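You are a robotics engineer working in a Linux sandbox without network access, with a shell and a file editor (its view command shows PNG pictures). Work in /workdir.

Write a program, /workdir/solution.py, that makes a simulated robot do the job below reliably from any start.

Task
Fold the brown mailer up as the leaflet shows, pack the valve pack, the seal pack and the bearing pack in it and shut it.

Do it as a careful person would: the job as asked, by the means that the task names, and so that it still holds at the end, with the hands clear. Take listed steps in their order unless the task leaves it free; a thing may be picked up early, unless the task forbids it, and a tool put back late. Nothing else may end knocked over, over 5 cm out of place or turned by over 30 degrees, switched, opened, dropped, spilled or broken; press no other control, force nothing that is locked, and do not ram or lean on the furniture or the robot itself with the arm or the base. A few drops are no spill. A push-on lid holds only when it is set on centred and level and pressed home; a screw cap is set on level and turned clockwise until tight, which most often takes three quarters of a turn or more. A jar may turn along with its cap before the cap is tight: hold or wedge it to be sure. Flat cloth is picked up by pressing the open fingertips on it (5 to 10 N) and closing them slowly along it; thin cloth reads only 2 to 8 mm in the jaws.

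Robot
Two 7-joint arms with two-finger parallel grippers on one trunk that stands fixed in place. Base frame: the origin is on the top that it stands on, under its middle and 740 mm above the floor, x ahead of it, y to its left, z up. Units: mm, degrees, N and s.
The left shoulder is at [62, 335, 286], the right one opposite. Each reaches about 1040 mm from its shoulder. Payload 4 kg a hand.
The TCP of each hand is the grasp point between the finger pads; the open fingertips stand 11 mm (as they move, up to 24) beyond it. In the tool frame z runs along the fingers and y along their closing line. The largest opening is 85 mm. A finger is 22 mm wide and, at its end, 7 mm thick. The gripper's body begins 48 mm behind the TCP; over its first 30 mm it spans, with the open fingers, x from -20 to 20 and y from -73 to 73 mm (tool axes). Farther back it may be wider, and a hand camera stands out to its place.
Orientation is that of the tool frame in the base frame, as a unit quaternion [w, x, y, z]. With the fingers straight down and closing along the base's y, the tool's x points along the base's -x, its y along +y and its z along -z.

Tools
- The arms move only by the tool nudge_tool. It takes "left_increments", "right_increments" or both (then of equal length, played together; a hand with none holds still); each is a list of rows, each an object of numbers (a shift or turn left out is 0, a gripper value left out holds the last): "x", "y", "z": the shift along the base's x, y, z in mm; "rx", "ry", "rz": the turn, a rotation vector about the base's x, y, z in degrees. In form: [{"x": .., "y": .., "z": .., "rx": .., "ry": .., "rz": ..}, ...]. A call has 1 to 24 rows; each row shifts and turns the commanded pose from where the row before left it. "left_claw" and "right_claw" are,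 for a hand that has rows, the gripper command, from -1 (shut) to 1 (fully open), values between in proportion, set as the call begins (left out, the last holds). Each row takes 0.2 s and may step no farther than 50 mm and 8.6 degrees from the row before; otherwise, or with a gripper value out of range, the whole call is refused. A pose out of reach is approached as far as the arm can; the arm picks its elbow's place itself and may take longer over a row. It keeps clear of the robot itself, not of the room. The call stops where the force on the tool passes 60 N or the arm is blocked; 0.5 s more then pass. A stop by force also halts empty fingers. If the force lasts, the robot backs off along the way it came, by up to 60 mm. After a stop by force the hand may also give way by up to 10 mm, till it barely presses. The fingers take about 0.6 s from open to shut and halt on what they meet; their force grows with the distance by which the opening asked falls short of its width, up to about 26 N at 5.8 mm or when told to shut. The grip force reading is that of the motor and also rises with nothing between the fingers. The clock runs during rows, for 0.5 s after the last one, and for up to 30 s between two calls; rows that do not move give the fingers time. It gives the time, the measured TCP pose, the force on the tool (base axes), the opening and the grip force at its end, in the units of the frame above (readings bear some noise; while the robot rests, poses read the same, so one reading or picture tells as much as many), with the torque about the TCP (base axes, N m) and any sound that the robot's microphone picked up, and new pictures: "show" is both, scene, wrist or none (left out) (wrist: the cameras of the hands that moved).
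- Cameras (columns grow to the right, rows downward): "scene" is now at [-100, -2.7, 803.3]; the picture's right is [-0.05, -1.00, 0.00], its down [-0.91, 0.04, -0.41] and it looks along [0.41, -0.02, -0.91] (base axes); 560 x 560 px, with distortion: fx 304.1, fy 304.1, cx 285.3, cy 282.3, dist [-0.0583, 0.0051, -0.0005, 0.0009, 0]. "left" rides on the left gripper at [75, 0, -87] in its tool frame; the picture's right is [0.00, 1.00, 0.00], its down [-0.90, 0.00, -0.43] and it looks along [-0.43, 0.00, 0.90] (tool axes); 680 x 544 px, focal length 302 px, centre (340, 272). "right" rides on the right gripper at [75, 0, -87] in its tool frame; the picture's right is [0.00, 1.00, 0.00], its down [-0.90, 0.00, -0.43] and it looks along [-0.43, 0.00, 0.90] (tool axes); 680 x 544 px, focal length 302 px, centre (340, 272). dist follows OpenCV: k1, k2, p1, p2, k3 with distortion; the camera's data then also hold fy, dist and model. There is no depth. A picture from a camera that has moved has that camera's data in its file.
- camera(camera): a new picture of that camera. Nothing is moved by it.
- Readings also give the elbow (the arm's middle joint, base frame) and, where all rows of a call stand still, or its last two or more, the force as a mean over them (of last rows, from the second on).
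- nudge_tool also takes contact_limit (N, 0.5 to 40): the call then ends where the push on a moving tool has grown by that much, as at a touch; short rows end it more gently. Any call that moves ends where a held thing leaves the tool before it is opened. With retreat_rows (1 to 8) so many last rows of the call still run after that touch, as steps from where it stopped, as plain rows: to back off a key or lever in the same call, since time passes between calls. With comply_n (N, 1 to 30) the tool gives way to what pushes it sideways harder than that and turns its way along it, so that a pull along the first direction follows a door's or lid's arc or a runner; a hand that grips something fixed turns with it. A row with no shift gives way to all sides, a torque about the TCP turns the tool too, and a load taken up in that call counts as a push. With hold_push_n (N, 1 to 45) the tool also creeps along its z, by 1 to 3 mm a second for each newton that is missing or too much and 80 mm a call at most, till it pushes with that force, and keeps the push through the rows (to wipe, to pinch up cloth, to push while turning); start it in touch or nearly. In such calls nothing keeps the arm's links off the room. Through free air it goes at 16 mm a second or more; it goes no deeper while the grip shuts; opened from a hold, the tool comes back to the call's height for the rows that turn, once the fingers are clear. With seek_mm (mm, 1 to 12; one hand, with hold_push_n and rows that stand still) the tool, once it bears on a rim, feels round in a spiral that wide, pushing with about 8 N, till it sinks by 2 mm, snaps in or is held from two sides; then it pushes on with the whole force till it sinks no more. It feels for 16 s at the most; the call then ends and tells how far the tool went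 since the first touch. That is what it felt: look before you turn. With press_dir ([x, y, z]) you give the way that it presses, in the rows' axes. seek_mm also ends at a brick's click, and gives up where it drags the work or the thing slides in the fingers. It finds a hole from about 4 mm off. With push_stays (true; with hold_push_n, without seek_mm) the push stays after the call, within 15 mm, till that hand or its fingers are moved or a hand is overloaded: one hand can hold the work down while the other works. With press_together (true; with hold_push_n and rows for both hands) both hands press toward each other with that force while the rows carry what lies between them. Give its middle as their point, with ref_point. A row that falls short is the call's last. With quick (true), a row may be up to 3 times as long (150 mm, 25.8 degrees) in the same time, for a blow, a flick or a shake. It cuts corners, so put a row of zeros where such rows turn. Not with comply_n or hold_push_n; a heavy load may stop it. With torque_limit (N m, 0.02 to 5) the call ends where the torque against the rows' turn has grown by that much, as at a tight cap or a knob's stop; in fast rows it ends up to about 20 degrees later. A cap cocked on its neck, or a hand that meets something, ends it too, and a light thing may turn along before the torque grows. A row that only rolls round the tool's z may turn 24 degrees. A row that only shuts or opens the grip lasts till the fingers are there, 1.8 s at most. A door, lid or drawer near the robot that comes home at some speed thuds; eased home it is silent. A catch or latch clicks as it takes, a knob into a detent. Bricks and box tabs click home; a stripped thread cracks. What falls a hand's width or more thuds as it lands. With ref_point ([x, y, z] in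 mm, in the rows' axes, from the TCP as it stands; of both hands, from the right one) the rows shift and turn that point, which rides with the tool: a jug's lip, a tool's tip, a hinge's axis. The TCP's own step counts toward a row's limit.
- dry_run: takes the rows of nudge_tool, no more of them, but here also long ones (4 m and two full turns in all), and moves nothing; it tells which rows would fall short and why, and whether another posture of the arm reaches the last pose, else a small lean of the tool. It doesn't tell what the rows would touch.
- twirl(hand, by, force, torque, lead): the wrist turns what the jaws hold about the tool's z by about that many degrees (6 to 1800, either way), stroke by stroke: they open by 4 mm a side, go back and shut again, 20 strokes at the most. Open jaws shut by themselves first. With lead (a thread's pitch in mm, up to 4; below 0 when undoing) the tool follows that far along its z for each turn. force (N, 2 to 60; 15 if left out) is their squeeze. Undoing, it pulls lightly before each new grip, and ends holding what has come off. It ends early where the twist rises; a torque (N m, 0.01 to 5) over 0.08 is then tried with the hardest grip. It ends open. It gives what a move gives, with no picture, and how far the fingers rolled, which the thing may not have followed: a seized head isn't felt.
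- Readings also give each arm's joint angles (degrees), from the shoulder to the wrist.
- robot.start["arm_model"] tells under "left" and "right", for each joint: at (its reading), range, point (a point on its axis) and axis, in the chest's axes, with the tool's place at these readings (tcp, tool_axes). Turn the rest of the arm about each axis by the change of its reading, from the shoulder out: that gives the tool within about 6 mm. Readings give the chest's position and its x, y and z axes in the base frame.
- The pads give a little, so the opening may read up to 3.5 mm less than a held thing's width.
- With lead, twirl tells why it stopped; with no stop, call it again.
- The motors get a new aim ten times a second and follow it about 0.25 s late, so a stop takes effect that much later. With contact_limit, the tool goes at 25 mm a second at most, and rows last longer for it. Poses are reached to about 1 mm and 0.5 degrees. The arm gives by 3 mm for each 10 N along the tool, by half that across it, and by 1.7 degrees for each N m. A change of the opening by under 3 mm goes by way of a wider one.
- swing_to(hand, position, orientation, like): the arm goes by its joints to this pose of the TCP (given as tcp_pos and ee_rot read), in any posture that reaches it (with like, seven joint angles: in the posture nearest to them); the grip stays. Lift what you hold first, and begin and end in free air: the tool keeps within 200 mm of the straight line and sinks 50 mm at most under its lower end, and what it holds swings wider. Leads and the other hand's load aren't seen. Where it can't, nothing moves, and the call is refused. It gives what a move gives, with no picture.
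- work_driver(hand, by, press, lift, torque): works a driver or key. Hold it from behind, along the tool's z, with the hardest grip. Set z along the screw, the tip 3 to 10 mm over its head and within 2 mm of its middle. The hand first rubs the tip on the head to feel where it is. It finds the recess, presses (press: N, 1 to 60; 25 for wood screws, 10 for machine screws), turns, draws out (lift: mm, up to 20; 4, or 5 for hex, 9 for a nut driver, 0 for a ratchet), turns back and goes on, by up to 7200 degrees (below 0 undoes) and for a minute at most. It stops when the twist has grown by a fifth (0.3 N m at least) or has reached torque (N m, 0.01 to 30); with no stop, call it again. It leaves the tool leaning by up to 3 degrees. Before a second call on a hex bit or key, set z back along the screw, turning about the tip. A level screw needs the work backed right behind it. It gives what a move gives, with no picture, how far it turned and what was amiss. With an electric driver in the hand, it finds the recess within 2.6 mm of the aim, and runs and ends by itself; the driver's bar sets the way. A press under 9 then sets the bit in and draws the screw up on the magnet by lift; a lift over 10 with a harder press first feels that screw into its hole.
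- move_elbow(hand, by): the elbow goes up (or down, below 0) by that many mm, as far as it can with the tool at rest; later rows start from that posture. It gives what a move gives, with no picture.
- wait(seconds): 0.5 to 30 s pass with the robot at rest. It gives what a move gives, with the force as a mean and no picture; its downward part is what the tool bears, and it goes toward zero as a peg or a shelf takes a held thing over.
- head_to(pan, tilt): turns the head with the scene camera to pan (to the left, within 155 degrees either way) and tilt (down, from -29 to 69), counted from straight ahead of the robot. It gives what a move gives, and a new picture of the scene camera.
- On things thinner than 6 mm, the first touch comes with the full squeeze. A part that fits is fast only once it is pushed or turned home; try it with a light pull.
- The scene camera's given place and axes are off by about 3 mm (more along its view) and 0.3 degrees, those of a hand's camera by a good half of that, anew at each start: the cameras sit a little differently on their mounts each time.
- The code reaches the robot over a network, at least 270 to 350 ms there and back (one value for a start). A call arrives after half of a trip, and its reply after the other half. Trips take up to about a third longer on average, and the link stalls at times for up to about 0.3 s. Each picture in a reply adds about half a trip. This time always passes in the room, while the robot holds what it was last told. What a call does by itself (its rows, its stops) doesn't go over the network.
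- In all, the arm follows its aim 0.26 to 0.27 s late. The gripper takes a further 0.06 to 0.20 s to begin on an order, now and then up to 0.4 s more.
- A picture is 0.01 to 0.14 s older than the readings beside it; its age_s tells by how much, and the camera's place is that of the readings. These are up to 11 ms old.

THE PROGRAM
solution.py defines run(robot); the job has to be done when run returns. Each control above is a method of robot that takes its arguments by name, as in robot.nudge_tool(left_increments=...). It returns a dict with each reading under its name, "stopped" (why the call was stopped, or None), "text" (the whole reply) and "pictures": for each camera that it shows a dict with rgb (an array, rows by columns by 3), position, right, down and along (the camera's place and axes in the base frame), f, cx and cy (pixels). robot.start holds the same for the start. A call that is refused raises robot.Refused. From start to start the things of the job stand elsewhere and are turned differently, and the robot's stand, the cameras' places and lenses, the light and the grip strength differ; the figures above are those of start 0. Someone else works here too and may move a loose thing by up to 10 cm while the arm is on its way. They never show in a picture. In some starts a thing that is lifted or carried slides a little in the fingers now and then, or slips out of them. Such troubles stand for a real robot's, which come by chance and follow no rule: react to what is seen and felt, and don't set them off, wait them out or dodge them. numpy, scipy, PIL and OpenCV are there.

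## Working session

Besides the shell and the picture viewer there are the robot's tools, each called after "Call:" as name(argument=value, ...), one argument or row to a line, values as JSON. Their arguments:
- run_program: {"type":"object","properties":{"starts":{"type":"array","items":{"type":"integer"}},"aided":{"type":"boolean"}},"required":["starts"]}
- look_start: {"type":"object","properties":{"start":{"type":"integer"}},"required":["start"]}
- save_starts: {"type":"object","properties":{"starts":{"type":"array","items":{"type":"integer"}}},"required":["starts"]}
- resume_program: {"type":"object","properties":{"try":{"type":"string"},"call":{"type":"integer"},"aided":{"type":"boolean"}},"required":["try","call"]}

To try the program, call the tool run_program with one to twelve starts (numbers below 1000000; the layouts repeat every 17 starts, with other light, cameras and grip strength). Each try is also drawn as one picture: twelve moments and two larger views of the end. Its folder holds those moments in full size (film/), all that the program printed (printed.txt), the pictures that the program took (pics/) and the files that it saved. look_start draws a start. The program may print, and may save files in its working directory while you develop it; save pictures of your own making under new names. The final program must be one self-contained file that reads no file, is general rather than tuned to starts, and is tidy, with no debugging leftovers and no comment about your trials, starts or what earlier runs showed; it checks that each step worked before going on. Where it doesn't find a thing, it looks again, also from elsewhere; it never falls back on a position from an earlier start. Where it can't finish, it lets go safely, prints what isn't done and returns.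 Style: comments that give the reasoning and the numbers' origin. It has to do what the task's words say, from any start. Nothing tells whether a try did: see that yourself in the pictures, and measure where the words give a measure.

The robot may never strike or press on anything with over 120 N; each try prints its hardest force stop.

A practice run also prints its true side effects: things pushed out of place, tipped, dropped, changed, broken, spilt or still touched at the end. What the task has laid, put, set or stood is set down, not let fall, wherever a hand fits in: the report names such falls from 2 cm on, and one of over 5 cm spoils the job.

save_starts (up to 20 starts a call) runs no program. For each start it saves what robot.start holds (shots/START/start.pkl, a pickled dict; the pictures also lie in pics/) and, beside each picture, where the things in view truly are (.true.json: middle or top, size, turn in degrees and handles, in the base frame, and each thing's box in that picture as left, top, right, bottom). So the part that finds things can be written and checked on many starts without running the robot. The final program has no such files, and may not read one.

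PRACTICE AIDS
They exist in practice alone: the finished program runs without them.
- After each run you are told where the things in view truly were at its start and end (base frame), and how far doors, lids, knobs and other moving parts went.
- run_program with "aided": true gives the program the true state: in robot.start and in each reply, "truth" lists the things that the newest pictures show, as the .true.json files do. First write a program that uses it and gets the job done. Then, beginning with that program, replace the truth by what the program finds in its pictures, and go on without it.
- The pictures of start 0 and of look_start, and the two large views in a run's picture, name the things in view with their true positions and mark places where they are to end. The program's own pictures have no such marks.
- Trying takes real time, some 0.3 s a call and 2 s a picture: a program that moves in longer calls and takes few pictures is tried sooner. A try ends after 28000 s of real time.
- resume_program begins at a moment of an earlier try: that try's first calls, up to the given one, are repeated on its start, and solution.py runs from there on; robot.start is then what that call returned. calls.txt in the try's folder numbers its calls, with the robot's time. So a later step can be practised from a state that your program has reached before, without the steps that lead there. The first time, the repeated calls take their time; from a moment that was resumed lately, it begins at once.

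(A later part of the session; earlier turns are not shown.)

```bash
cd /workdir; cat dev/rig.py
```

```text
# Roughly how many mm the hand's farthest part moves for a degree of each joint.
JOINT_MM = np.array([8, 9, 0, 8, 5, 5, 2])


class Trouble(Exception):
    """A step did not work and cannot be put right."""


class Slip(Trouble):
    """A move went wrong; after a new look it may be tried again."""


def increments(poses):
    rows = []
    for a, b in zip(poses, poses[1:]):
        values = np.concatenate([b[0] - a[0], Rotation.from_matrix(b[1] @ a[1].T).as_rotvec(degrees=True)])
        rows.append(dict(zip(("x", "y", "z", "rx", "ry", "rz"), values.round(5).tolist())))
    return rows


class Rig:
    """Both arms: keeps their commanded poses, plays paths and plans free moves."""

    def __init__(self, robot):
        self.robot, self.reply = robot, robot.start
        self.arms = {h: Arm(robot.start, h) for h in HANDS}
        self.aim = {h: self.commanded(h) for h in HANDS}
        self.opening = {h: 85.0 for h in HANDS}
        self.obstacles = [post_gap]
        self.pressing, self.gripping, self.laden = set(), set(), set()

    # -- readings

    def pose(self, hand):
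        w, x, y, z = self.reply[hand + "_ee_rot"]
        return np.array(self.reply[hand + "_tcp_pos"], float), Rotation.from_quat([x, y, z, w]).as_matrix()

    def point(self, hand, part):
        place, axes = self.pose(hand)
        return place + axes @ np.asarray(part, float)

    def force(self, hand):
        return np.array(self.reply[hand + "_contact_force"], float)

    def commanded(self, hand):
        """Where the hand is aimed: a load pushes it back by 0.3 mm a newton along the tool and half that across it."""
        place, axes = self.pose(hand)
        force = self.force(hand) @ axes
        return place - axes @ (force * (0.15, 0.15, 0.3)) * (np.linalg.norm(force) > 3), axes

    def width(self, hand):
        return self.reply[hand + "_gripper_width"]

    def joint_places(self, hand):
        start = self.robot.start
        model = start["arm_model"][hand]
        points, axes = np.array(model["point"], float), np.array(model["axis"], float)
        for k, angle in enumerate(np.subtract(self.reply[hand + "_joint angles"], model["at"])):
            spin = turn(unit(axes[k]), angle)
            points[k:], axes[k:] = (points[k:] - points[k]) @ spin.T + points[k], axes[k:] @ spin.T
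        return points @ np.array(start["chest axes"]) + start["chest position"]

    def picture(self, camera):
        return self.robot.camera(camera=camera)["pictures"][camera]

    def turn_head(self, pan, tilt):
        self.reply = self.robot.head_to(pan=float(pan), tilt=float(tilt))
        return self.reply["pictures"]["scene"]

    def wait(self, seconds):
        self.reply = self.robot.wait(seconds=seconds)

    # -- plain moves

    def play(self, paths, grip=None, step=45.0, swivel=8.0, rest=0, **options):
        """Run the hands through their poses side by side. True if something stopped them."""
        hands = list(paths)
        rows, at = [], {h: self.aim[h] for h in hands}
        for k in range(max(map(len, paths.values()))):
            goal = {h: paths[h][min(k, len(paths[h]) - 1)] for h in hands}
            n = int(max(1, *np.ceil([np.divide(gap(at[h], goal[h]), (step, swivel)).max() - 1e-6 for h in hands])))
            rows += [{h: between(at[h], goal[h], t / n) for h in hands} for t in range(1, n + 1)]
            at = goal
        rows += rows[-1:] * rest
        self.opening.update(grip or {})
        self.pressing -= set(hands)
        claws = {h + "_claw": float(np.clip(mm / 42.5 - 1, -1, 1)) for h, mm in (grip or {}).items()}
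        while rows:
            steps = {h: increments([self.aim[h]] + [row[h] for row in rows[:24]]) for h in hands}
            self.reply = self.robot.nudge_tool(**{h + "_increments": steps[h] for h in hands}, **claws, **options)
            why = self.reply["stopped"] or "out of reach" * ("out of reach" in self.reply["text"])
            self.aim.update({h: self.commanded(h) if why or "hold_push_n" in options else rows[:24][-1][h] for h in hands})
            # Card that slips from between open fingers also counts as a held thing that is lost.
            if "left the tool" in why and not self.gripping & set(hands):
                done = int(re.search(r"row (\d+)", why)[1])
                return bool(rows[done:]) and self.play({h: [row[h] for row in rows[done:]] for h in hands}, **options)
            if why:
                return True
            del rows[:24]
        return False

    def move(self, hand, poses, grip=None, **options):
        return self.play({hand: poses}, None if grip is None else {hand: grip}, **options)

    def stroke(self, hand, poses, grip=None, **options):
        """A move that nothing should stop."""
        if self.move(hand, poses, grip, **options):
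            raise Slip(self.reply["stopped"] or "a pose was out of reach")

    def settle(self, hand):
        """In free air the reading is the truth: the next rows then make up for what the arm is off by."""
        self.aim[hand] = self.pose(hand)

    def press(self, hand, newtons):
        """Press straight down, and keep pressing while the other hand works."""
        self.move(hand, [self.aim[hand]], rest=4, hold_push_n=newtons, push_stays=True, press_dir=[0, 0, -1])
        self.pressing.add(hand)

    def lift_off(self, hand, mm=13):
        """A pressing hand is aimed 12 mm into the table and would drag the card along: it lifts straight up first."""
        self.move(hand, [shifted(self.pose(hand), mm * W)])
        self.settle(hand)

    def raise_elbow(self, hand):
        """The elbow wanders as the hand moves; the plans assume it at its highest."""
        arm = self.arms[hand]
        off = arm.elbow(arm.joints(self.pose(hand))) - self.reply[hand + "_elbow"]
        if np.linalg.norm(off) > 60:
            with contextlib.suppress(self.robot.Refused):
                self.reply = self.robot.move_elbow(hand=hand, by=float(max(off[2], 5)))

    def take_posture(self, hand, within):
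        """Swing to the posture that the plans assume, unless all joints are within so many degrees of it."""
        place, axes = self.pose(hand)
        joints = self.arms[hand].joints((place, axes))
        if abs(wrap(joints - self.reply[hand + "_joint angles"])).max() > within:
            x, y, z, w = Rotation.from_matrix(axes).as_quat().tolist()
            with contextlib.suppress(self.robot.Refused):
                self.reply = self.robot.swing_to(hand=hand, position=place.tolist(), orientation=[w, x, y, z], like=joints.tolist())
                self.settle(hand)

    # -- planning

    def survey(self, hand, path, opening):
        """Room (mm) to the joint limits and the fixed things at each pose of a stacked path, and the arm's balls."""
        arm = self.arms[hand]
        q = arm.joints(path)
        room, balls = arm.slack(q), arm.balls(path, q, opening)
        for obstacle in self.obstacles:
            room = np.minimum(room, (obstacle(balls[..., 6:, :3]) - balls[..., 6:, 3]).min(-1))
        # The hand and its camera against both arms' feet and shoulders.
        for foot in self.arms.values():
            off = balls[..., 20:, :3] - foot.shoulder
            off[..., 2] = np.maximum(off[..., 2], 0)
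            room = np.minimum(room, (np.linalg.norm(off, axis=-1) - balls[..., 20:, 3] - 55).min(-1))
        return room, balls

    def margins(self, hand, path, opening, other, cloud):
        """At each pose of a stacked path: room for the arm, and its gaps to the other arm, the cloud and the table."""
        room, balls = self.survey(hand, path, opening)
        gaps = [hand_gap(pose, opening, cloud) for pose in zip(*path)]
        if hand in self.laden:
            # A pack lies within 48 mm of the fingertips.
            gaps = np.minimum(gaps, cdist(path[0] + path[1] @ END, cloud).min(1) - 48)
        return np.column_stack([room, ball_gap(balls, other), gaps, hand_corners(path, opening)[..., 2].min(1)])

    def free_path(self, hand, start, goal, other, cloud, opening):
        """A way that clears the card, the room and the other arm; None if none is found."""
        arm, ends = self.arms[hand], stack([start, goal])
        at_ends = np.vstack([self.margins(hand, stack([end]), opening, other, cloud) for end in (start, goal)]) - 2.5
        if at_ends[1, 1] < -2.5:
            return None

        def free(path):
            """How many poses in a row are clear. The two ends are given, so less is asked near them."""
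            away = np.maximum(cdist(path[0], ends[0]) - 45, 0)
            least = np.minimum((at_ends + 0.15 * away[..., None]).min(1), (10, 15, 15, 35))
            return np.argmin([*(self.margins(hand, path, opening, other, cloud) >= least).all(1), False])

        def way_out(pose, height):
            for mm in (0, 60, 140):
                out = drawn(pose, mm)
                path = refine([pose, out, shifted(out, max(0, height - out[0][2]) * W)], 15, 8)
                if free(stack(path)) == len(path):
                    return path

        def advance(a, b):
            """The clear part of the straight way between two sets of joint angles, and whether that is all of it."""
            line = np.linspace(a, b, 2 + int(np.abs((b - a) * JOINT_MM).sum() / 25))
            count = 0
            for k in range(0, len(line), 8):
                count += free(arm.pose(line[k:k + 8]))
                if count < min(k + 8, len(line)):
                    break
            return line[:max(count, 1)], count == len(line)

        # As a person would: out, up, across and down.
        for height in (0, 120, 200, 290, 360):
            up, down = way_out(start, height), way_out(goal, height)
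            if up and down:
                line, whole = advance(arm.joints(up[-1]), arm.joints(down[-1]))
                if whole:
                    return thin(up + list(zip(*arm.pose(line))) + down[::-1])
        line = detour(arm, *arm.joints(ends), advance)
        return None if line is None else thin([start, *zip(*arm.pose(line)), goal])

    def can_carry(self, hand, start, goal, other, cloud):
        """Whether there is a way for a hand with a pack in it while the other hand is at that pose."""
        self.laden.add(hand)
        path = self.free_path(hand, start, goal, self.survey(OTHER[hand], stack([other]), 85)[1], cloud, 60)
        self.laden.remove(hand)
        return path is not None

    def route(self, goals, cloud, grip):
        """Moves that bring one hand or both through free air to their goals; None if there are none."""
        wide = {h: max(self.opening[h], grip.get(h, 0), round(self.width(h)) * (h in self.laden)) for h in HANDS}
        balls = lambda h, path: self.survey(h, stack(path), wide[h])[1]
        for legs in self.orders(goals):
            at, paths = {h: self.pose(h) for h in HANDS}, []
            at.update({h: shifted(at[h], 13 * W) for h, _ in legs if h in self.pressing})
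            for h, goal in legs:
                path = self.free_path(h, at[h], goal, balls(OTHER[h], [at[OTHER[h]]]), cloud, wide[h])
                if path is None:
                    break
                at[h] = goal
                paths.append((h, path))
            else:
                break
        else:
            return None
        moves = []
        while paths:
            (a, one), *paths = paths
            moves.append({a: one[1:]})
            if paths and paths[0][0] != a:
                b, two = paths[0]
                first, second = balls(a, one), balls(b, two)
                # Start the second arm as early as it stays clear of the first.
                for wait in range(0, len(one), 2):
                    if all(ball_gap(first[min(k, len(one) - 1)], second[min(k - wait, len(two) - 1)]) > 15
                           for k in range(wait + 1, len(one) + 1)):
                        moves[-1][b] = (two[:1] * wait + two)[1:]
                        del paths[0]
                        break
        return moves

    def follow(self, moves, grip):
        for paths in moves:
            for h in self.pressing & set(paths):
                self.lift_off(h)
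            for k in range(0, max(map(len, paths.values())), 20):
                leg = {h: path[k:k + 20] for h, path in paths.items() if path[k:]}
                stopped = self.play(leg, {h: mm for h, mm in grip.items() if h in leg})
                for h in leg:
                    self.raise_elbow(h)
                    if self.pose(h)[0][2] > 250 and not self.laden:
                        self.take_posture(h, 90)
                if stopped:
                    raise Slip("an arm was stopped on its way")
            for h in paths:
                self.settle(h)

    def go(self, goals, cloud, grip=None):
        """Route and follow. False if there is no way."""
        moves = self.route(goals, cloud, grip or {})
        self.follow(moves or [], grip or {})
        return moves is not None

    def orders(self, goals):
        """Orders in which the hands can go: directly, or with one of them drawn back first."""
        yield from itertools.permutations(goals.items())
        for h in HANDS:
            if (h not in self.pressing | self.gripping or h in goals) and (aside := self.parked(h)):
                rest = [(o, pose) for o, pose in goals.items() if o != h]
                yield [(h, aside), *rest, *([(h, goals[h])] if h in goals else [])]

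    def overhead(self, hand, bearing, far=400, height=290):
        """Pointing down, the camera outermost; the bearing counts from its own shoulder, away from the other arm.

        Any nearer, the upper arm would stand upright, and there the arm may change its posture."""
        shoulder = self.arms[hand].shoulder
        out = heading(bearing * np.sign(shoulder[1]))
        return shoulder * (1, 1, 0) + far * out + height * W, frame(-W, out)

    def parked(self, hand, busy=None):
        return next(self.asides(hand, busy), None)

    def asides(self, hand, busy):
        """Poses high up and out of the way of the room and of the balls that the other arm will fill."""
        arm = self.arms[hand]
        for bearing in (-13, 20, 50, -40, 80, 120):
            joints = arm.joints(self.overhead(hand, bearing))
            joints[6] = np.clip(arm.joints(self.aim[hand])[6], -100, 100)
            room, balls = self.survey(hand, arm.pose(joints[None]), 85)
            if room[0] > 10 and (busy is None or ball_gap(balls, busy)[0] > 20):
                yield arm.pose(joints)


def detour(arm, start, goal, advance):
    """Joint angles round what is in the way: random trees grow from both ends till they meet, then corners are cut."""
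    dice = np.random.default_rng(0)
    trees = [[[start]], [[goal]]]

    def grow(tree, aim):
        way = min(tree, key=lambda way: np.abs((way[-1] - aim) * JOINT_MM).sum())
        line, whole = advance(way[-1], aim)
        if len(line) > 1:
            tree.append(way + [line[-1]])
        return way + [line[-1]], whole

    for k in range(300):
        own, far = trees[k % 2], trees[1 - k % 2]
        place, axes = arm.pose(own[dice.integers(len(own))][-1])
        swivel = Rotation.from_rotvec(dice.normal(0, dice.uniform(0, 0.4), 3)).as_matrix()
        place = place + dice.normal(0, 110, 3) + max(300 - place[2], 0) * W * dice.uniform(0, 1.2)
        count = len(own)
        out, _ = grow(own, arm.joints((place, swivel @ axes)))
        if len(own) == count:
            continue
        back, whole = grow(far, out[-1])
        if whole:
            corners = (out + back[::-1])[::1 if k % 2 == 0 else -1]
            lines = []
            while len(corners) > 1:
                n = next((n for n in range(len(corners) - 1, 1, -1) if advance(corners[0], corners[n])[1]), 1)
                lines.append(np.linspace(corners[0], corners[n], 30))
                corners = corners[n:]
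            return np.vstack(lines)


def thin(path):
    """Drop poses from a fine path so that the rest are about one full row apart."""
    out, last = [path[0]], 0
    for k in range(1, len(path) - 1):
        shift, angle = gap(out[-1], path[k + 1])
        extra = sum(gap(a, b)[0] for a, b in zip(path[last:k + 1], path[last + 1:])) - shift
        if shift > 45 or angle > 8 or extra > 3:
            out.append(path[k])
            last = k
    return out + [path[-1]]
```

```bash
cd /workdir; cat dev/plans.py
```

```text
# ------------------------------------------------------------------- plans
# Each way of doing a step is a Plan: hand poses in the mailer frame. A step
# offers many, with different leans and rolls of the hand, so that one of them
# suits an arm wherever the mailer lies.
# A way of holding also has the jaws' opening at each pose, the force to press
# with, and the folds that it brings about.

Plan = collections.namedtuple("Plan", "poses opening cost push jaws newtons folds", defaults=(0, 0, None, (), 0, {}))

CAMERAS = (-V, V, U, -U)
GRIP_JAWS = 30.0
# The shut fingers end 22 by 15 mm; 6 mm farther up they are 26 mm thick.
FINGERTIP = np.array([(x, s * y, z) for y, z in ((7.5, 0), (13, -6)) for x in (-PAD_X, PAD_X) for s in (1, -1)])


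def lean(out=0, back=0, camera=-V):
    """Tool axes of a hand that points down, its body leaning toward +u (out) and +v (back)."""
    return turn(U, -back) @ turn(V, out) @ frame(-W, camera)


def put(point, axes, part=END):
    """The TCP pose that puts a part of the tool on a point."""
    return np.asarray(point, float) - axes @ part, axes


def standing(point, axes):
    """The shut fingers with their lowest corner at the point's height."""
    return put(np.asarray(point, float) - (FINGERTIP @ axes.T)[:, 2].min() * W, axes)


def against(box, panel, flat, axes):
    """The shut hand laid on a panel's outer face, its tip at that point of the blank or as near as it gets."""
    normal = -box.panel(panel)[0][:, 2]
    pose = put(box.on(panel, (*flat, 0)) + (FINGERTIP @ axes.T @ -normal).max() * normal, axes)
    face = box.on(panel, PANEL_POINTS[panel]) + HINGE_W * normal
    return shifted(pose, hand_overlap(pose, 0, face, normal) * normal)


def fingers_first(pose, box, panel, within=38):
    """Whether the fingertips, and not the hand's body, bear on the panel."""
    axes, shift = box.panel(panel)
    return (shift - pose[0] - pose[1] @ END) @ axes[:, 2] < within


def backed_off(pose, cloud, way, margin, opening=0):
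    """The pose shifted along a way till it is clear of the cloud."""
    while hand_gap(pose, opening, cloud) < margin:
        pose = shifted(pose, 8 * way)
    return pose


def clears(poses, opening, clouds, margin=3.0):
    return all(hand_gap(p, opening, c) > margin for p, c in zip(poses, clouds))


def above_table(poses, opening, least=7.0):
    return all(hand_corners(p, opening)[:, 2].min() > least for p in poses)


BITE, BITE_N = 8.0, 16.0
PRISED = (0, 2.5, 6, 11, 18, 26, 35, 45, 56, 67, 79, 91, 103, 115)


def prising(box, panel, edge, push, axes):
    """A flat panel prised up by its 3 mm edge to 115 degrees, from where it springs back to about 58.

    The second pose just touches the edge. The finger is then aimed a bite into
    it (the arm gives, up to 1.8 N a mm across the tool and 3.3 along it), so
    that friction carries the edge along its arc. A fresh crease resists with
    about 3 N at the edge, which takes a bite of at least 11 N."""
    corners = FINGERTIP[:4] @ axes.T
    lead = corners @ (push - 3 * W)
    part = END + FINGERTIP[:4][lead > lead.max() - 0.5].mean(0)
    edge = np.array([*edge, 0.0])
    poses = [put(edge + ahead * push + up * W, axes, part) for ahead, up in ((-7, 13), (0, 0.7), (-0.5, -1.2))]
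    for angle in PRISED:
        point = box.folded(bent(panel, angle)).on(panel, edge + BITE * (1 - angle / 250) * push)
        poses.append(put(point - np.interp(angle, (0, 18), (1.2, 0.5)) * W, axes, part))
    return poses + [shifted(poses[-1], 14 * W - 22 * push)]


def holds(states, places):
    """Ways to press the card on the table that stay clear of its raised parts in all these states."""
    cloud = np.vstack([state.points() for state in states])
    cloud = cloud[cloud[:, 2] > 6]
    plans = []
    for place, (out, back), camera in itertools.product(
            places, [(0, 0), (12, 0), (-12, 0), (0, 12), (0, -12), (22, 0), (-22, 0), (0, 22), (0, -22), (0, -36)], CAMERAS):
        pose = standing((*place, CARD), lean(out, back, camera))
        poses = [shifted(pose, 12 * W), shifted(pose, W)]
        if clears(poses, 0, [cloud] * 2, 2):
            cost = np.hypot(*np.subtract(place, places[0])) / 50 + np.hypot(out, back) / 6
            plans.append(Plan(poses, 0, cost, jaws=(0, 0), newtons=38))
    return plans


def side_folds(s, outer, roll):
    """Of the two creases beside the wall's top, the one next to the inner wall gives first."""
    return {("outer", s): outer, ("top", s): max(roll - 100, 0) * 9 / 8, ("inner", s): min(roll, 100) - max(roll - 100, 0) / 8}


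# The four panels with a free edge that are short enough to be prised up:
# (way to the edge, its distance from the floor's middle, places along it).
# The places avoid the front wall's thumb notch and the inner walls' tabs.
ENDS = {"front": (-V, FRONT_V, (30, -30, 65, -65)), "tuck": (V, TUCK_V, (0, 35, -35, 60, -60)),
        ("inner", 1): (U, INNER_U, (0,)), ("inner", -1): (-U, INNER_U, (0,))}


def bent(panel, angle):
    return side_folds(panel[1], 0, angle) if panel[0] == "inner" else {panel: angle}


def prisings(box, panel):
    """An end panel prised up, the narrow side of the fingers to its edge."""
    way, far, places = ENDS[panel]
    along = np.cross(way, W)
    plans = []
    for at, tilt, camera in itertools.product(places, (0, 15, -15, 28, -28), (way, -way)):
        axes = turn(way, tilt) @ frame(-W, camera)
        poses = prising(box, panel, (far * way + at * along)[:2], -way, axes)
        plans.append(Plan(poses, 0, abs(at) / 20 + abs(tilt) / 6, -way))
    return plans


def grips(states, panel, tilts=(0, 15, -15, 30, -30)):
    """An end panel held between the pads, 33 mm deep, through these states; the first pose is the approach."""
    way, far, places = ENDS[panel]
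    along = np.cross(way, W)
    clouds = [state.points(without=[panel]) for state in states]
    plans = []
    for at, tilt, camera in itertools.product(places, tilts, (along, -along)):
        grip = put((far - 33) * way + at * along + HINGE_W * W, turn(W, tilt) @ frame(-way, camera))
        poses = [state.carry(panel, grip) for state in states]
        if clears(poses, 0, clouds) and above_table(poses[:1], GRIP_JAWS, 3):
            poses = [states[0].local(state.place(pose)) for state, pose in zip(states, poses)]
            plans.append(Plan([drawn(poses[0], 50), *poses], GRIP_JAWS, abs(at) / 20 + abs(tilt) / 6))
    return plans


def wall_pushes(box):
    """The front wall pushed from outside to 141 degrees, from where it springs back to about 80."""
    states = [box.folded({"front": a}) for a in (box.folds["front"], *range(63, 142, 13), 115, 92, 76)]
    plans = []
    for u, out, back, camera in itertools.product((35, -35, 70, -70), (0, 14, -14, 28, -28), (-10, -24), CAMERAS):
        poses = [against(state, "front", (u, -FLOOR_V - 47), lean(out, back, camera)) for state in states]
        if above_table(poses, 0) and fingers_first(poses[0], states[0], "front"):
            poses = [shifted(poses[0], -20 * V), *poses, shifted(poses[-1], -25 * V)]
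            plans.append(Plan(poses, 0, abs(out) / 6 + abs(u) / 25 + 2 * abs(camera[0])))
    return plans


def sweeps(box, flap, angles, places, leans):
    """A flap swept round by the shut fingers. Leans are (out, back) at the start and at the end, and their cost."""
    s = flap[1]
    states = [box.folded({flap: a}) for a in angles]
    clouds = [state.points(without=[flap]) for state in states]
    plans = []
    for (first, last, cost), camera in itertools.product(leans, CAMERAS):
        poses = []
        for state, place, cloud, share in zip(states, places, clouds, np.clip(np.maximum.accumulate(angles) / 110, 0, 1)):
            out, back = np.add(first, share * np.subtract(last, first))
            poses.append(against(state, flap, place, lean(s * out, back, camera)))
            if hand_gap(poses[-1], 0, cloud) < 1 or not fingers_first(poses[-1], state, flap):
                break
        else:
            if above_table(poses, 0):
                plans.append(Plan(poses, 0, cost))
    return plans


def ear_sweeps(box, name, s):
    """An ear swept to 150 degrees, from where it springs back to about 80.

    The finger starts at the ear's end, clear of the lid's wing, and ends low
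    down, where it has little leverage on the wall. One that leans across the
    ear hooks over its top edge, and so starts higher."""
    k = 1 if name == "back ear" else -1
    angles = np.array([box.folds[name, s] - 7, *range(10, 151, 20), 120, 90, 66])
    plans = []
    for first, last in [(0, 0), (-12, -12), (-24, -24), (-24, -14), (12, 12), (12 * k, 0), (0, -14)]:
        places = np.column_stack([s * (WALL_U + np.interp(angles, (0, 20, 60), (61, 56, 46))),
                                  k * (FLOOR_V + np.interp(angles, (20, 110), (46 if first * k < -20 else 37, 24)))])
        leans = [((out, first), (late, last), abs(out - 15) / 10 + abs(first - last) / 8 + abs(last) / 8)
                 for out, late in [(0, 0), (12, 12), (24, 12), (36, 24)]]
        plans += sweeps(box, (name, s), angles, places, leans)
    return plans


def wing_sweeps(box, s):
    """A wing of the upright lid swept to 152 degrees; held there, it springs back to nearly a right angle."""
    angles = np.array([box.folds["wing", s] - 16, *range(12, 153, 20), 120, 90, 66])
    leans = [((out, first), (late, last), abs(out - 15) / 10 + abs(first - last) / 12)
             for out, late in [(0, 0), (15, 15), (30, 30), (15, 30), (30, 15)]
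             for first, last in [(0, -20), (0, -35), (-12, -25), (-12, -40), (12, -20)]]
    return sweeps(box, ("wing", s), angles, [(s * (LID_U + 41), BACK_V + 90)] * len(angles), leans)


def ear_holds(box, s):
    """Both long walls drawn upright and the box held down, by two fingertips on the top edges of this side's ears.

    The ears stand 5 mm too high for the roll while the walls lean out, and
    friction locks them there. They are also carried inward, so that the press
    falls inside the floor's edge and the box cannot tip."""
    goal = {"front": 93, "back": 93, ("front ear", s): 112, ("back ear", s): 112}
    plans = []
    for out, camera in itertools.product((0, -10, 10), (U, -U)):
        poses, jaws = [], []
        for share, press in ((0, -13), (0, 5), (0.35, 5), (0.7, 5), (0.95, 5)):
            state = box.folded({n: box.folds[n] + share * (a - box.folds[n]) for n, a in goal.items()})
            front, back = (state.on((n, s), (s * 151, k * 120, HINGE_W)) for n, k in (("front ear", -1), ("back ear", 1)))
            jaws.append(min(back[1] - front[1] - PAD_T, 85))
            tips = (front + back) / 2 + (abs(front - back)[2] / 2 - press) * W
            poses.append(put(tips, lean(s * out, 0, camera), reach(jaws[-1]) * W))
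        if clears(poses[:1], jaws[0], [box.points(without=[("front ear", s), ("back ear", s)])], 0):
            plans.append(Plan(poses, jaws[0], abs(out) / 6, jaws=jaws, newtons=11, folds=goal))
    return plans


ROLL_JAWS = (44.0, 30.0, 18.0, 9.3)
SANDWICH_U = 104.85


def rolls(box, s):
    """An inner wall rolled over: the upper finger bends it in, then the jaws close over both walls.

    The hand ends leaning along the wall, so that the edge of its palm can press the wall's top."""
    plans = []
    for first, last in itertools.product((-8, -16, -28), (-36, -40)):
        def astride(jaws, half, back):
            """Both fingertips on the V of the upright outer wall and the inner wall."""
            leg = (jaws / 2 - 3.15 - HINGE_W * cos(half)) / sin(half) if half else 50
            top = np.array([s * (FLOOR_U - 3.15 * cos(half)), 0, 65.2 + 3.15 * sin(half)])
            axes = turn(V, s * half) @ lean(0, back, -V)
            point = top + (leg * cos(half) - HINGE_W * sin(half)) * lean(s * half)[:, 2]
            return put(point - (8 + 0.8 * (back - first)) * V, axes, reach(jaws) * W)

        wide = ROLL_JAWS[0]
        poses = [shifted(astride(wide, 45, first), (s * u, 0, w)) for u, w in ((117, 23), (82, 28), (52, 31), (34, 28), (20, 21), (8, 11))]
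        poses += [astride(wide, half, back) for half, back in zip((45, 38, 32, 27, 24, 22), np.linspace(first, last, 6))]
        poses += [astride(jaws, np.degrees(np.arcsin(max(jaws / 2 - 4.65, 0) / 46)).round(1), last) for jaws in ROLL_JAWS[1:]]
        lid = box.points(without=[n for n in PANELS if n not in ("lid", "tuck", ("wing", s))])
        if clears(poses, wide, [lid] * len(poses)) and above_table(poses, wide, 4):
            plans.append(Plan(poses, wide, abs(first + 8) / 6 + abs(last + 36) / 3))
    return plans


def tuck_holds(box):
    """The upright lid held by its tuck flap and pressed down, so that the box stays put."""
    return [Plan([*plan.poses, plan.poses[-1]], GRIP_JAWS, plan.cost, jaws=(GRIP_JAWS, GRIP_JAWS, 0), newtons=12)
            for plan in grips([box], "tuck")]


RIM_W, RIM_JAWS = 66.7, 62.0


def rim_holds():
    """The box pressed down by two fingertips on the outer edge of a side wall's top, beside the lid's way."""
    plans = []
    for s, v, out in itertools.product((1, -1), (14, -10), (13, 20)):
        pose = put((s * 102, v, RIM_W + 7 * sin(out)), lean(s * out, 0, s * U), (-PAD_X, 0, reach(RIM_JAWS)))
        plans.append(Plan([shifted(pose, 14 * W), shifted(pose, W)], RIM_JAWS, out / 2 - v / 10, jaws=(RIM_JAWS,) * 2, newtons=32))
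    return plans


SHUT_JAWS, TUCK_TOUCH = 42.0, 37.0


def shuttings(box):
    """The lid shut with its corner between the open fingers: one bends the tuck flap in, the other presses the lid.

    The flap has to be past 103 degrees to get behind the front wall; the arm's
    give costs some 12 more. Then the hand rocks back over the second finger."""
    lid, tuck = box.folds["back"] + box.folds["lid"] - 90, box.folds["tuck"]
    box = box.folded({"back": 90})
    way = [(lid - 8, tuck), *zip(np.linspace(lid + 3, max(lid + 6, 40), 5), np.linspace(tuck + 6, tuck + 18, 5)),
           *((max(a, lid + 6), max(b, tuck + 18)) for a, b in ((45, 87), (49, 105), (53, 120), (62, 120), (70, 120)))]
    half, tips = SHUT_JAWS / 2, reach(SHUT_JAWS)
    plans = []
    for u, out, most, camera in itertools.product((0, 30, -30), (0, 12, -12), (10, -2), (U, -U)):
        poses = []
        for lid, tuck in way:
            state = box.folded({"lid": lid, "tuck": tuck})
            back = 90 - lid - np.degrees(np.arcsin(TUCK_TOUCH * sin(tuck) / SHUT_JAWS))
            axes = turn(U, -min(back, most)) @ lean(out, 0, camera)
            side = np.sign(axes[1, 1])
            ends = np.array([(x, -side * (half + y), tips) for x in (-PAD_X, PAD_X) for y in (0, PAD_T)])
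            normal = state.panel("tuck")[0][:, 2]
            depth = ends @ axes.T @ normal
            point = state.on("tuck", (u, LID_V + TUCK_TOUCH, 0)) - (depth.max() - depth[::2].mean()) * normal
            poses.append(put(point, axes, ends[::2].mean(0)))
        for lid, from_corner, back in ((72, 36, -14), (76, 26, 4), (81, 24, 8), (86, 24, 6), (90, 24, 3), (92, 24, 2)):
            point = box.folded({"lid": lid}).on("lid", (u, LID_V - from_corner, -PAD_X * sin(abs(out))))
            poses.append(put(point, turn(U, -back) @ lean(out, 0, camera), (0, side * half, tips)))
        cost = abs(u) / 20 + abs(out) / 3 + (10 - most) / 6
        plans.append(Plan([shifted(poses[0], 15 * W + 10 * V), *poses], SHUT_JAWS, cost))
    return plans


# ------------------------------------------------------------------- steps
# A Step: the ways of doing it, the ways of holding the mailer meanwhile, and
# the folds that it should leave. A crease that was bent to some angle springs
# back by 0.45 of it and 3 degrees more, and by 8 less after 10 s there.

CREEP = 10
Step = collections.namedtuple("Step", "plans holds folds")
EARS = [(name, s) for s in (1, -1) for name in ("back ear", "front ear")]


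def side_holds(s, states):
    return holds(states, [(-45 * s, -10), (0, -10), (-70 * s, -10), (-45 * s, 20)])


def prising_up(box, panel):
    if panel == "front":
        holding = holds([box.folded({"front": 100})], [(u, v) for v in (35, 52) for u in (30, -30, 70, -70)])
    else:
        holding = side_holds(panel[1], [box.folded(side_folds(panel[1], 90, 135))])
    return Step(prisings(box, panel), holding, bent(panel, 58))


# Straight stretches of the flat blank's edge on the +u side, each with the way to push it.
EDGES = [((215, 61.7), -V), ((215, -61.7), V), ((WING_U, 210), -U), ((92.5, 283), -U), ((167.3, -96), -U), ((124, -126), V)]


def swung(box, pivot, angle):
    """The mailer turned about one of its points."""
    about = box.to_base((*pivot, 0))
    return box.moved(*(about + turn(W, angle) @ (box.origin - about))[:2], box.yaw + angle)


def swinging(box, pivot, angle):
    """The flat blank turned about a finger that presses it lightly, by another that pushes its edge."""
    states = [swung(box, pivot, a) for a in np.linspace(0, angle, 1 + abs(angle) // 5)]
    plans = []
    for (edge, push), s, tilt, side in itertools.product(EDGES, (1, -1), (0, 18, -18), (1, -1)):
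        edge, push = np.array([s * edge[0], edge[1], 0]), push * (s, 1, 1)
        if np.cross(edge - (*pivot, 0), push)[2] * np.sign(angle) > 130:
            pose = standing(edge - PAD_X * push, turn(push, tilt) @ frame(-W, side * push))
            poses = [box.local(state.place(pose)) for state in states]
            clear = states[-1].place(shifted(pose, 15 * W - 8 * push))
            plans.append(Plan([shifted(pose, 15 * W - 8 * push), shifted(pose, -8 * push), *poses, box.local(clear)], 0, abs(tilt) / 6))
    return Step(plans, [hold._replace(newtons=7) for hold in holds([box], [pivot])], {})


MIDDLE = np.array([0, 70.0, 0])


def towed(box, goal, bow=(0, 0), long_way=False):
    """States on the way to the goal's place: the blank turns about its middle, which follows a bow."""
    spin = wrap(goal.yaw - box.yaw)
    start = np.array([*box.to_base(MIDDLE)[:2], box.yaw])
    way = np.array([*(goal.to_base(MIDDLE)[:2] - start[:2]), spin - 360 * np.sign(spin) * long_way])
    count = max(1, (np.hypot(*way[:2]) + 2 * np.hypot(*bow)) / 25, abs(way[2]) / 5)
    places = [start + t * way + 4 * t * (1 - t) * np.array([*bow, 0]) for t in np.linspace(0, 1, int(np.ceil(count)) + 1)]
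    return [box.moved(*((x, y) - turn(W, yaw)[:2] @ MIDDLE), yaw) for x, y, yaw in places]


# The front wall in hand is carried at 80 degrees. Before it is let go it is bent
# to 112 anew, so that it rests at about 58 for the next finger to get behind it.
CARRIED, LEFT_OFF, CARRY_JAWS = 80, (88, 96, 104, 112, 96, 80, 68), 72.0
TIP_UP, TIP_OVER = range(10, 101, 10), (107, 114, 121, 128, 135, 141)
TIP_BACK = (130, 120, 105, 90, 76, 62, 48, 36, 24, 12, 0)


def front_grips(box, states=()):
    """Grips on the front wall: the approach, the carrying pose, the poses of letting go, then those for these states."""
    carried = [box.folded({"front": a}) for a in (CARRIED, *LEFT_OFF)]
    return [plan._replace(opening=CARRY_JAWS) for plan in grips([*carried, *states], "front")]


def tipping_states(box):
    """The floor tipped over the lid and laid back with the back wall standing.

    The front wall is opened out meanwhile, so that the hand that holds it need hardly turn."""
    angles = [(a, a) for a in (*TIP_UP, *TIP_OVER)] + [(a, max(a, 76)) for a in TIP_BACK]
    return [box.folded({"floor": a, "back": back, "front": CARRIED - 0.84 * a}) for a, back in angles]


def tipping(box):
    """The back wall carries too much card to be prised up, so the floor is bent up from it instead."""
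    states = tipping_states(box)
    holding = holds(states[len(TIP_UP) - 3:len(TIP_UP)], [(u, v) for v in (115, 150) for u in (45, -45, 80, -80)])
    return Step(front_grips(box, states), [hold._replace(newtons=20) for hold in holding], {"back": 66})


def overfolding(box):
    holding = holds([box.folded({"front": 141})], [(u, v) for v in (15, 30) for u in (45, -45, 75, -75)])
    return Step(wall_pushes(box), holding, {"front": 80})


def ear_folding(box, ear):
    return Step(ear_sweeps(box, *ear), side_holds(ear[1], [box.folded({ear: a}) for a in (120, 150)]), {ear: 78})


ROLL_LEFT = 18


def outer_lifting(box, s):
    """The outer wall lifted by the inner one, which hangs on it."""
    roll = box.folds["top", s] + box.folds["inner", s]
    states = [box.folded(side_folds(s, a, np.interp(a, (45, 96), (roll, ROLL_LEFT)))) for a in (*range(8, 97, 8), 80, 65, 50)]
    return Step(grips([box, *states], ("inner", s)), side_holds(s, [box.folded(side_folds(s, 90, 135))]), side_folds(s, 50, 48))


UPRIGHT = {"front": 90, "back": 90}


def rolling(box, s):
    """The first side that is rolled locks both long walls upright; till then the other hand keeps them so."""
    if box.folds["top", -s] < 75:
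        holding = ear_holds(box, -s)
    else:
        holding = side_holds(s, [box.folded(side_folds(s, 90, a)) for a in (90, 135)])
    locked = UPRIGHT | {ear: 90 for ear in EARS if ear[1] == s} | side_folds(s, 90, 180)
    return Step(rolls(box.folded({"back": 92}), s), holding, locked)


def wing_folding(box, s):
    return Step(wing_sweeps(box, s), tuck_holds(box), {("wing", s): 86})


def tuck_folding(box):
    """The hand that bends the tuck flap draws the lid back meanwhile, to have room to turn."""
    tucks, lids = (*range(10, 111, 10), 90, 70, 55), (*np.linspace(-2, -22, 11), -18, -14, -10)
    states = [box.folded({"tuck": max(tuck, box.folds["tuck"]), "lid": lid}) for tuck, lid in zip(tucks, lids)]
    return Step(grips([box, *states], "tuck", (0, 20, -20, 40, -40, 55, -55)), rim_holds(), {"tuck": 55, "lid": -5})


def shutting(box):
    return Step(shuttings(box), rim_holds(), {"back": 87, "lid": 94, "tuck": 86})


def rehearsal():
    """The steps that are done at the work place, each with the mailer as it should be before it."""
    box = Mailer(0, 0, 0, {"front": 58, "back": 66})
    for step, *part in [(overfolding,), *((ear_folding, ear) for ear in EARS),
                        (prising_up, ("inner", 1)), (outer_lifting, 1), (prising_up, ("inner", -1)), (outer_lifting, -1),
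                        (rolling, 1), (rolling, -1), (wing_folding, 1), (wing_folding, -1), (tuck_folding,), (shutting,)]:
        step = step(box, *part)
        yield box, step
        box = box.folded(step.folds)


# ------------------------------------------------------- moving the packs
# Pack frame: origin under its middle, x along it, z up.

# Place along the box and the hand's lean there. The knuckles are wider than the
# room beside the side walls, so the outer two packs are set down on their inner
# edge; the narrowest goes between them last.
BERTHS = {"valve pack": (-58, 20), "seal pack": (57, -20), "bearing pack": (-1, 0)}


def berth(box, name, width):
    """The pose of a pack as it touches the box's floor."""
    u, tilt = BERTHS[name]
    edge = np.sign(tilt) * width / 2 * U
    return box.place((edge - turn(V, tilt) @ edge + (u, -3, CARD), turn(V, tilt) @ turn(W, 90)))


def stowed(pack, box):
    """Whether a pack lies in the box, clear of where the wings and the tuck flap go down."""
    u, v, _ = box.from_base(pack.corners()).T
    return abs(u).max() < 90 and -54 < v.min() and v.max() < 70


def grasps(pack):
    """Ways to grip a pack across its width, or lengthwise if it is short, as poses in its own frame."""
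    length, width, height = pack.size
    plans = []
    for (across, spin), tilt, camera in itertools.product(((width, 0), (length, 90)), (0, 15, -15, 30, -30, 45, -45), (U, -U)):
        axes = turn(W, spin) @ turn(V, tilt) @ frame(-W, camera)
        pose = put((0, 0, max(height - 11, 1 + PAD_X * sin(abs(tilt)))), axes, reach(across) * W)
        if across < 65:
            plans.append(Plan([pose], min(across + 26, 85), abs(tilt) / 3 + spin / 30, jaws=(across,)))
    return plans


def within(outer, pose):
    """A pose that is given in the frame of another, in the base frame."""
    return outer[0] + outer[1] @ pose[0], outer[1] @ pose[1]
```

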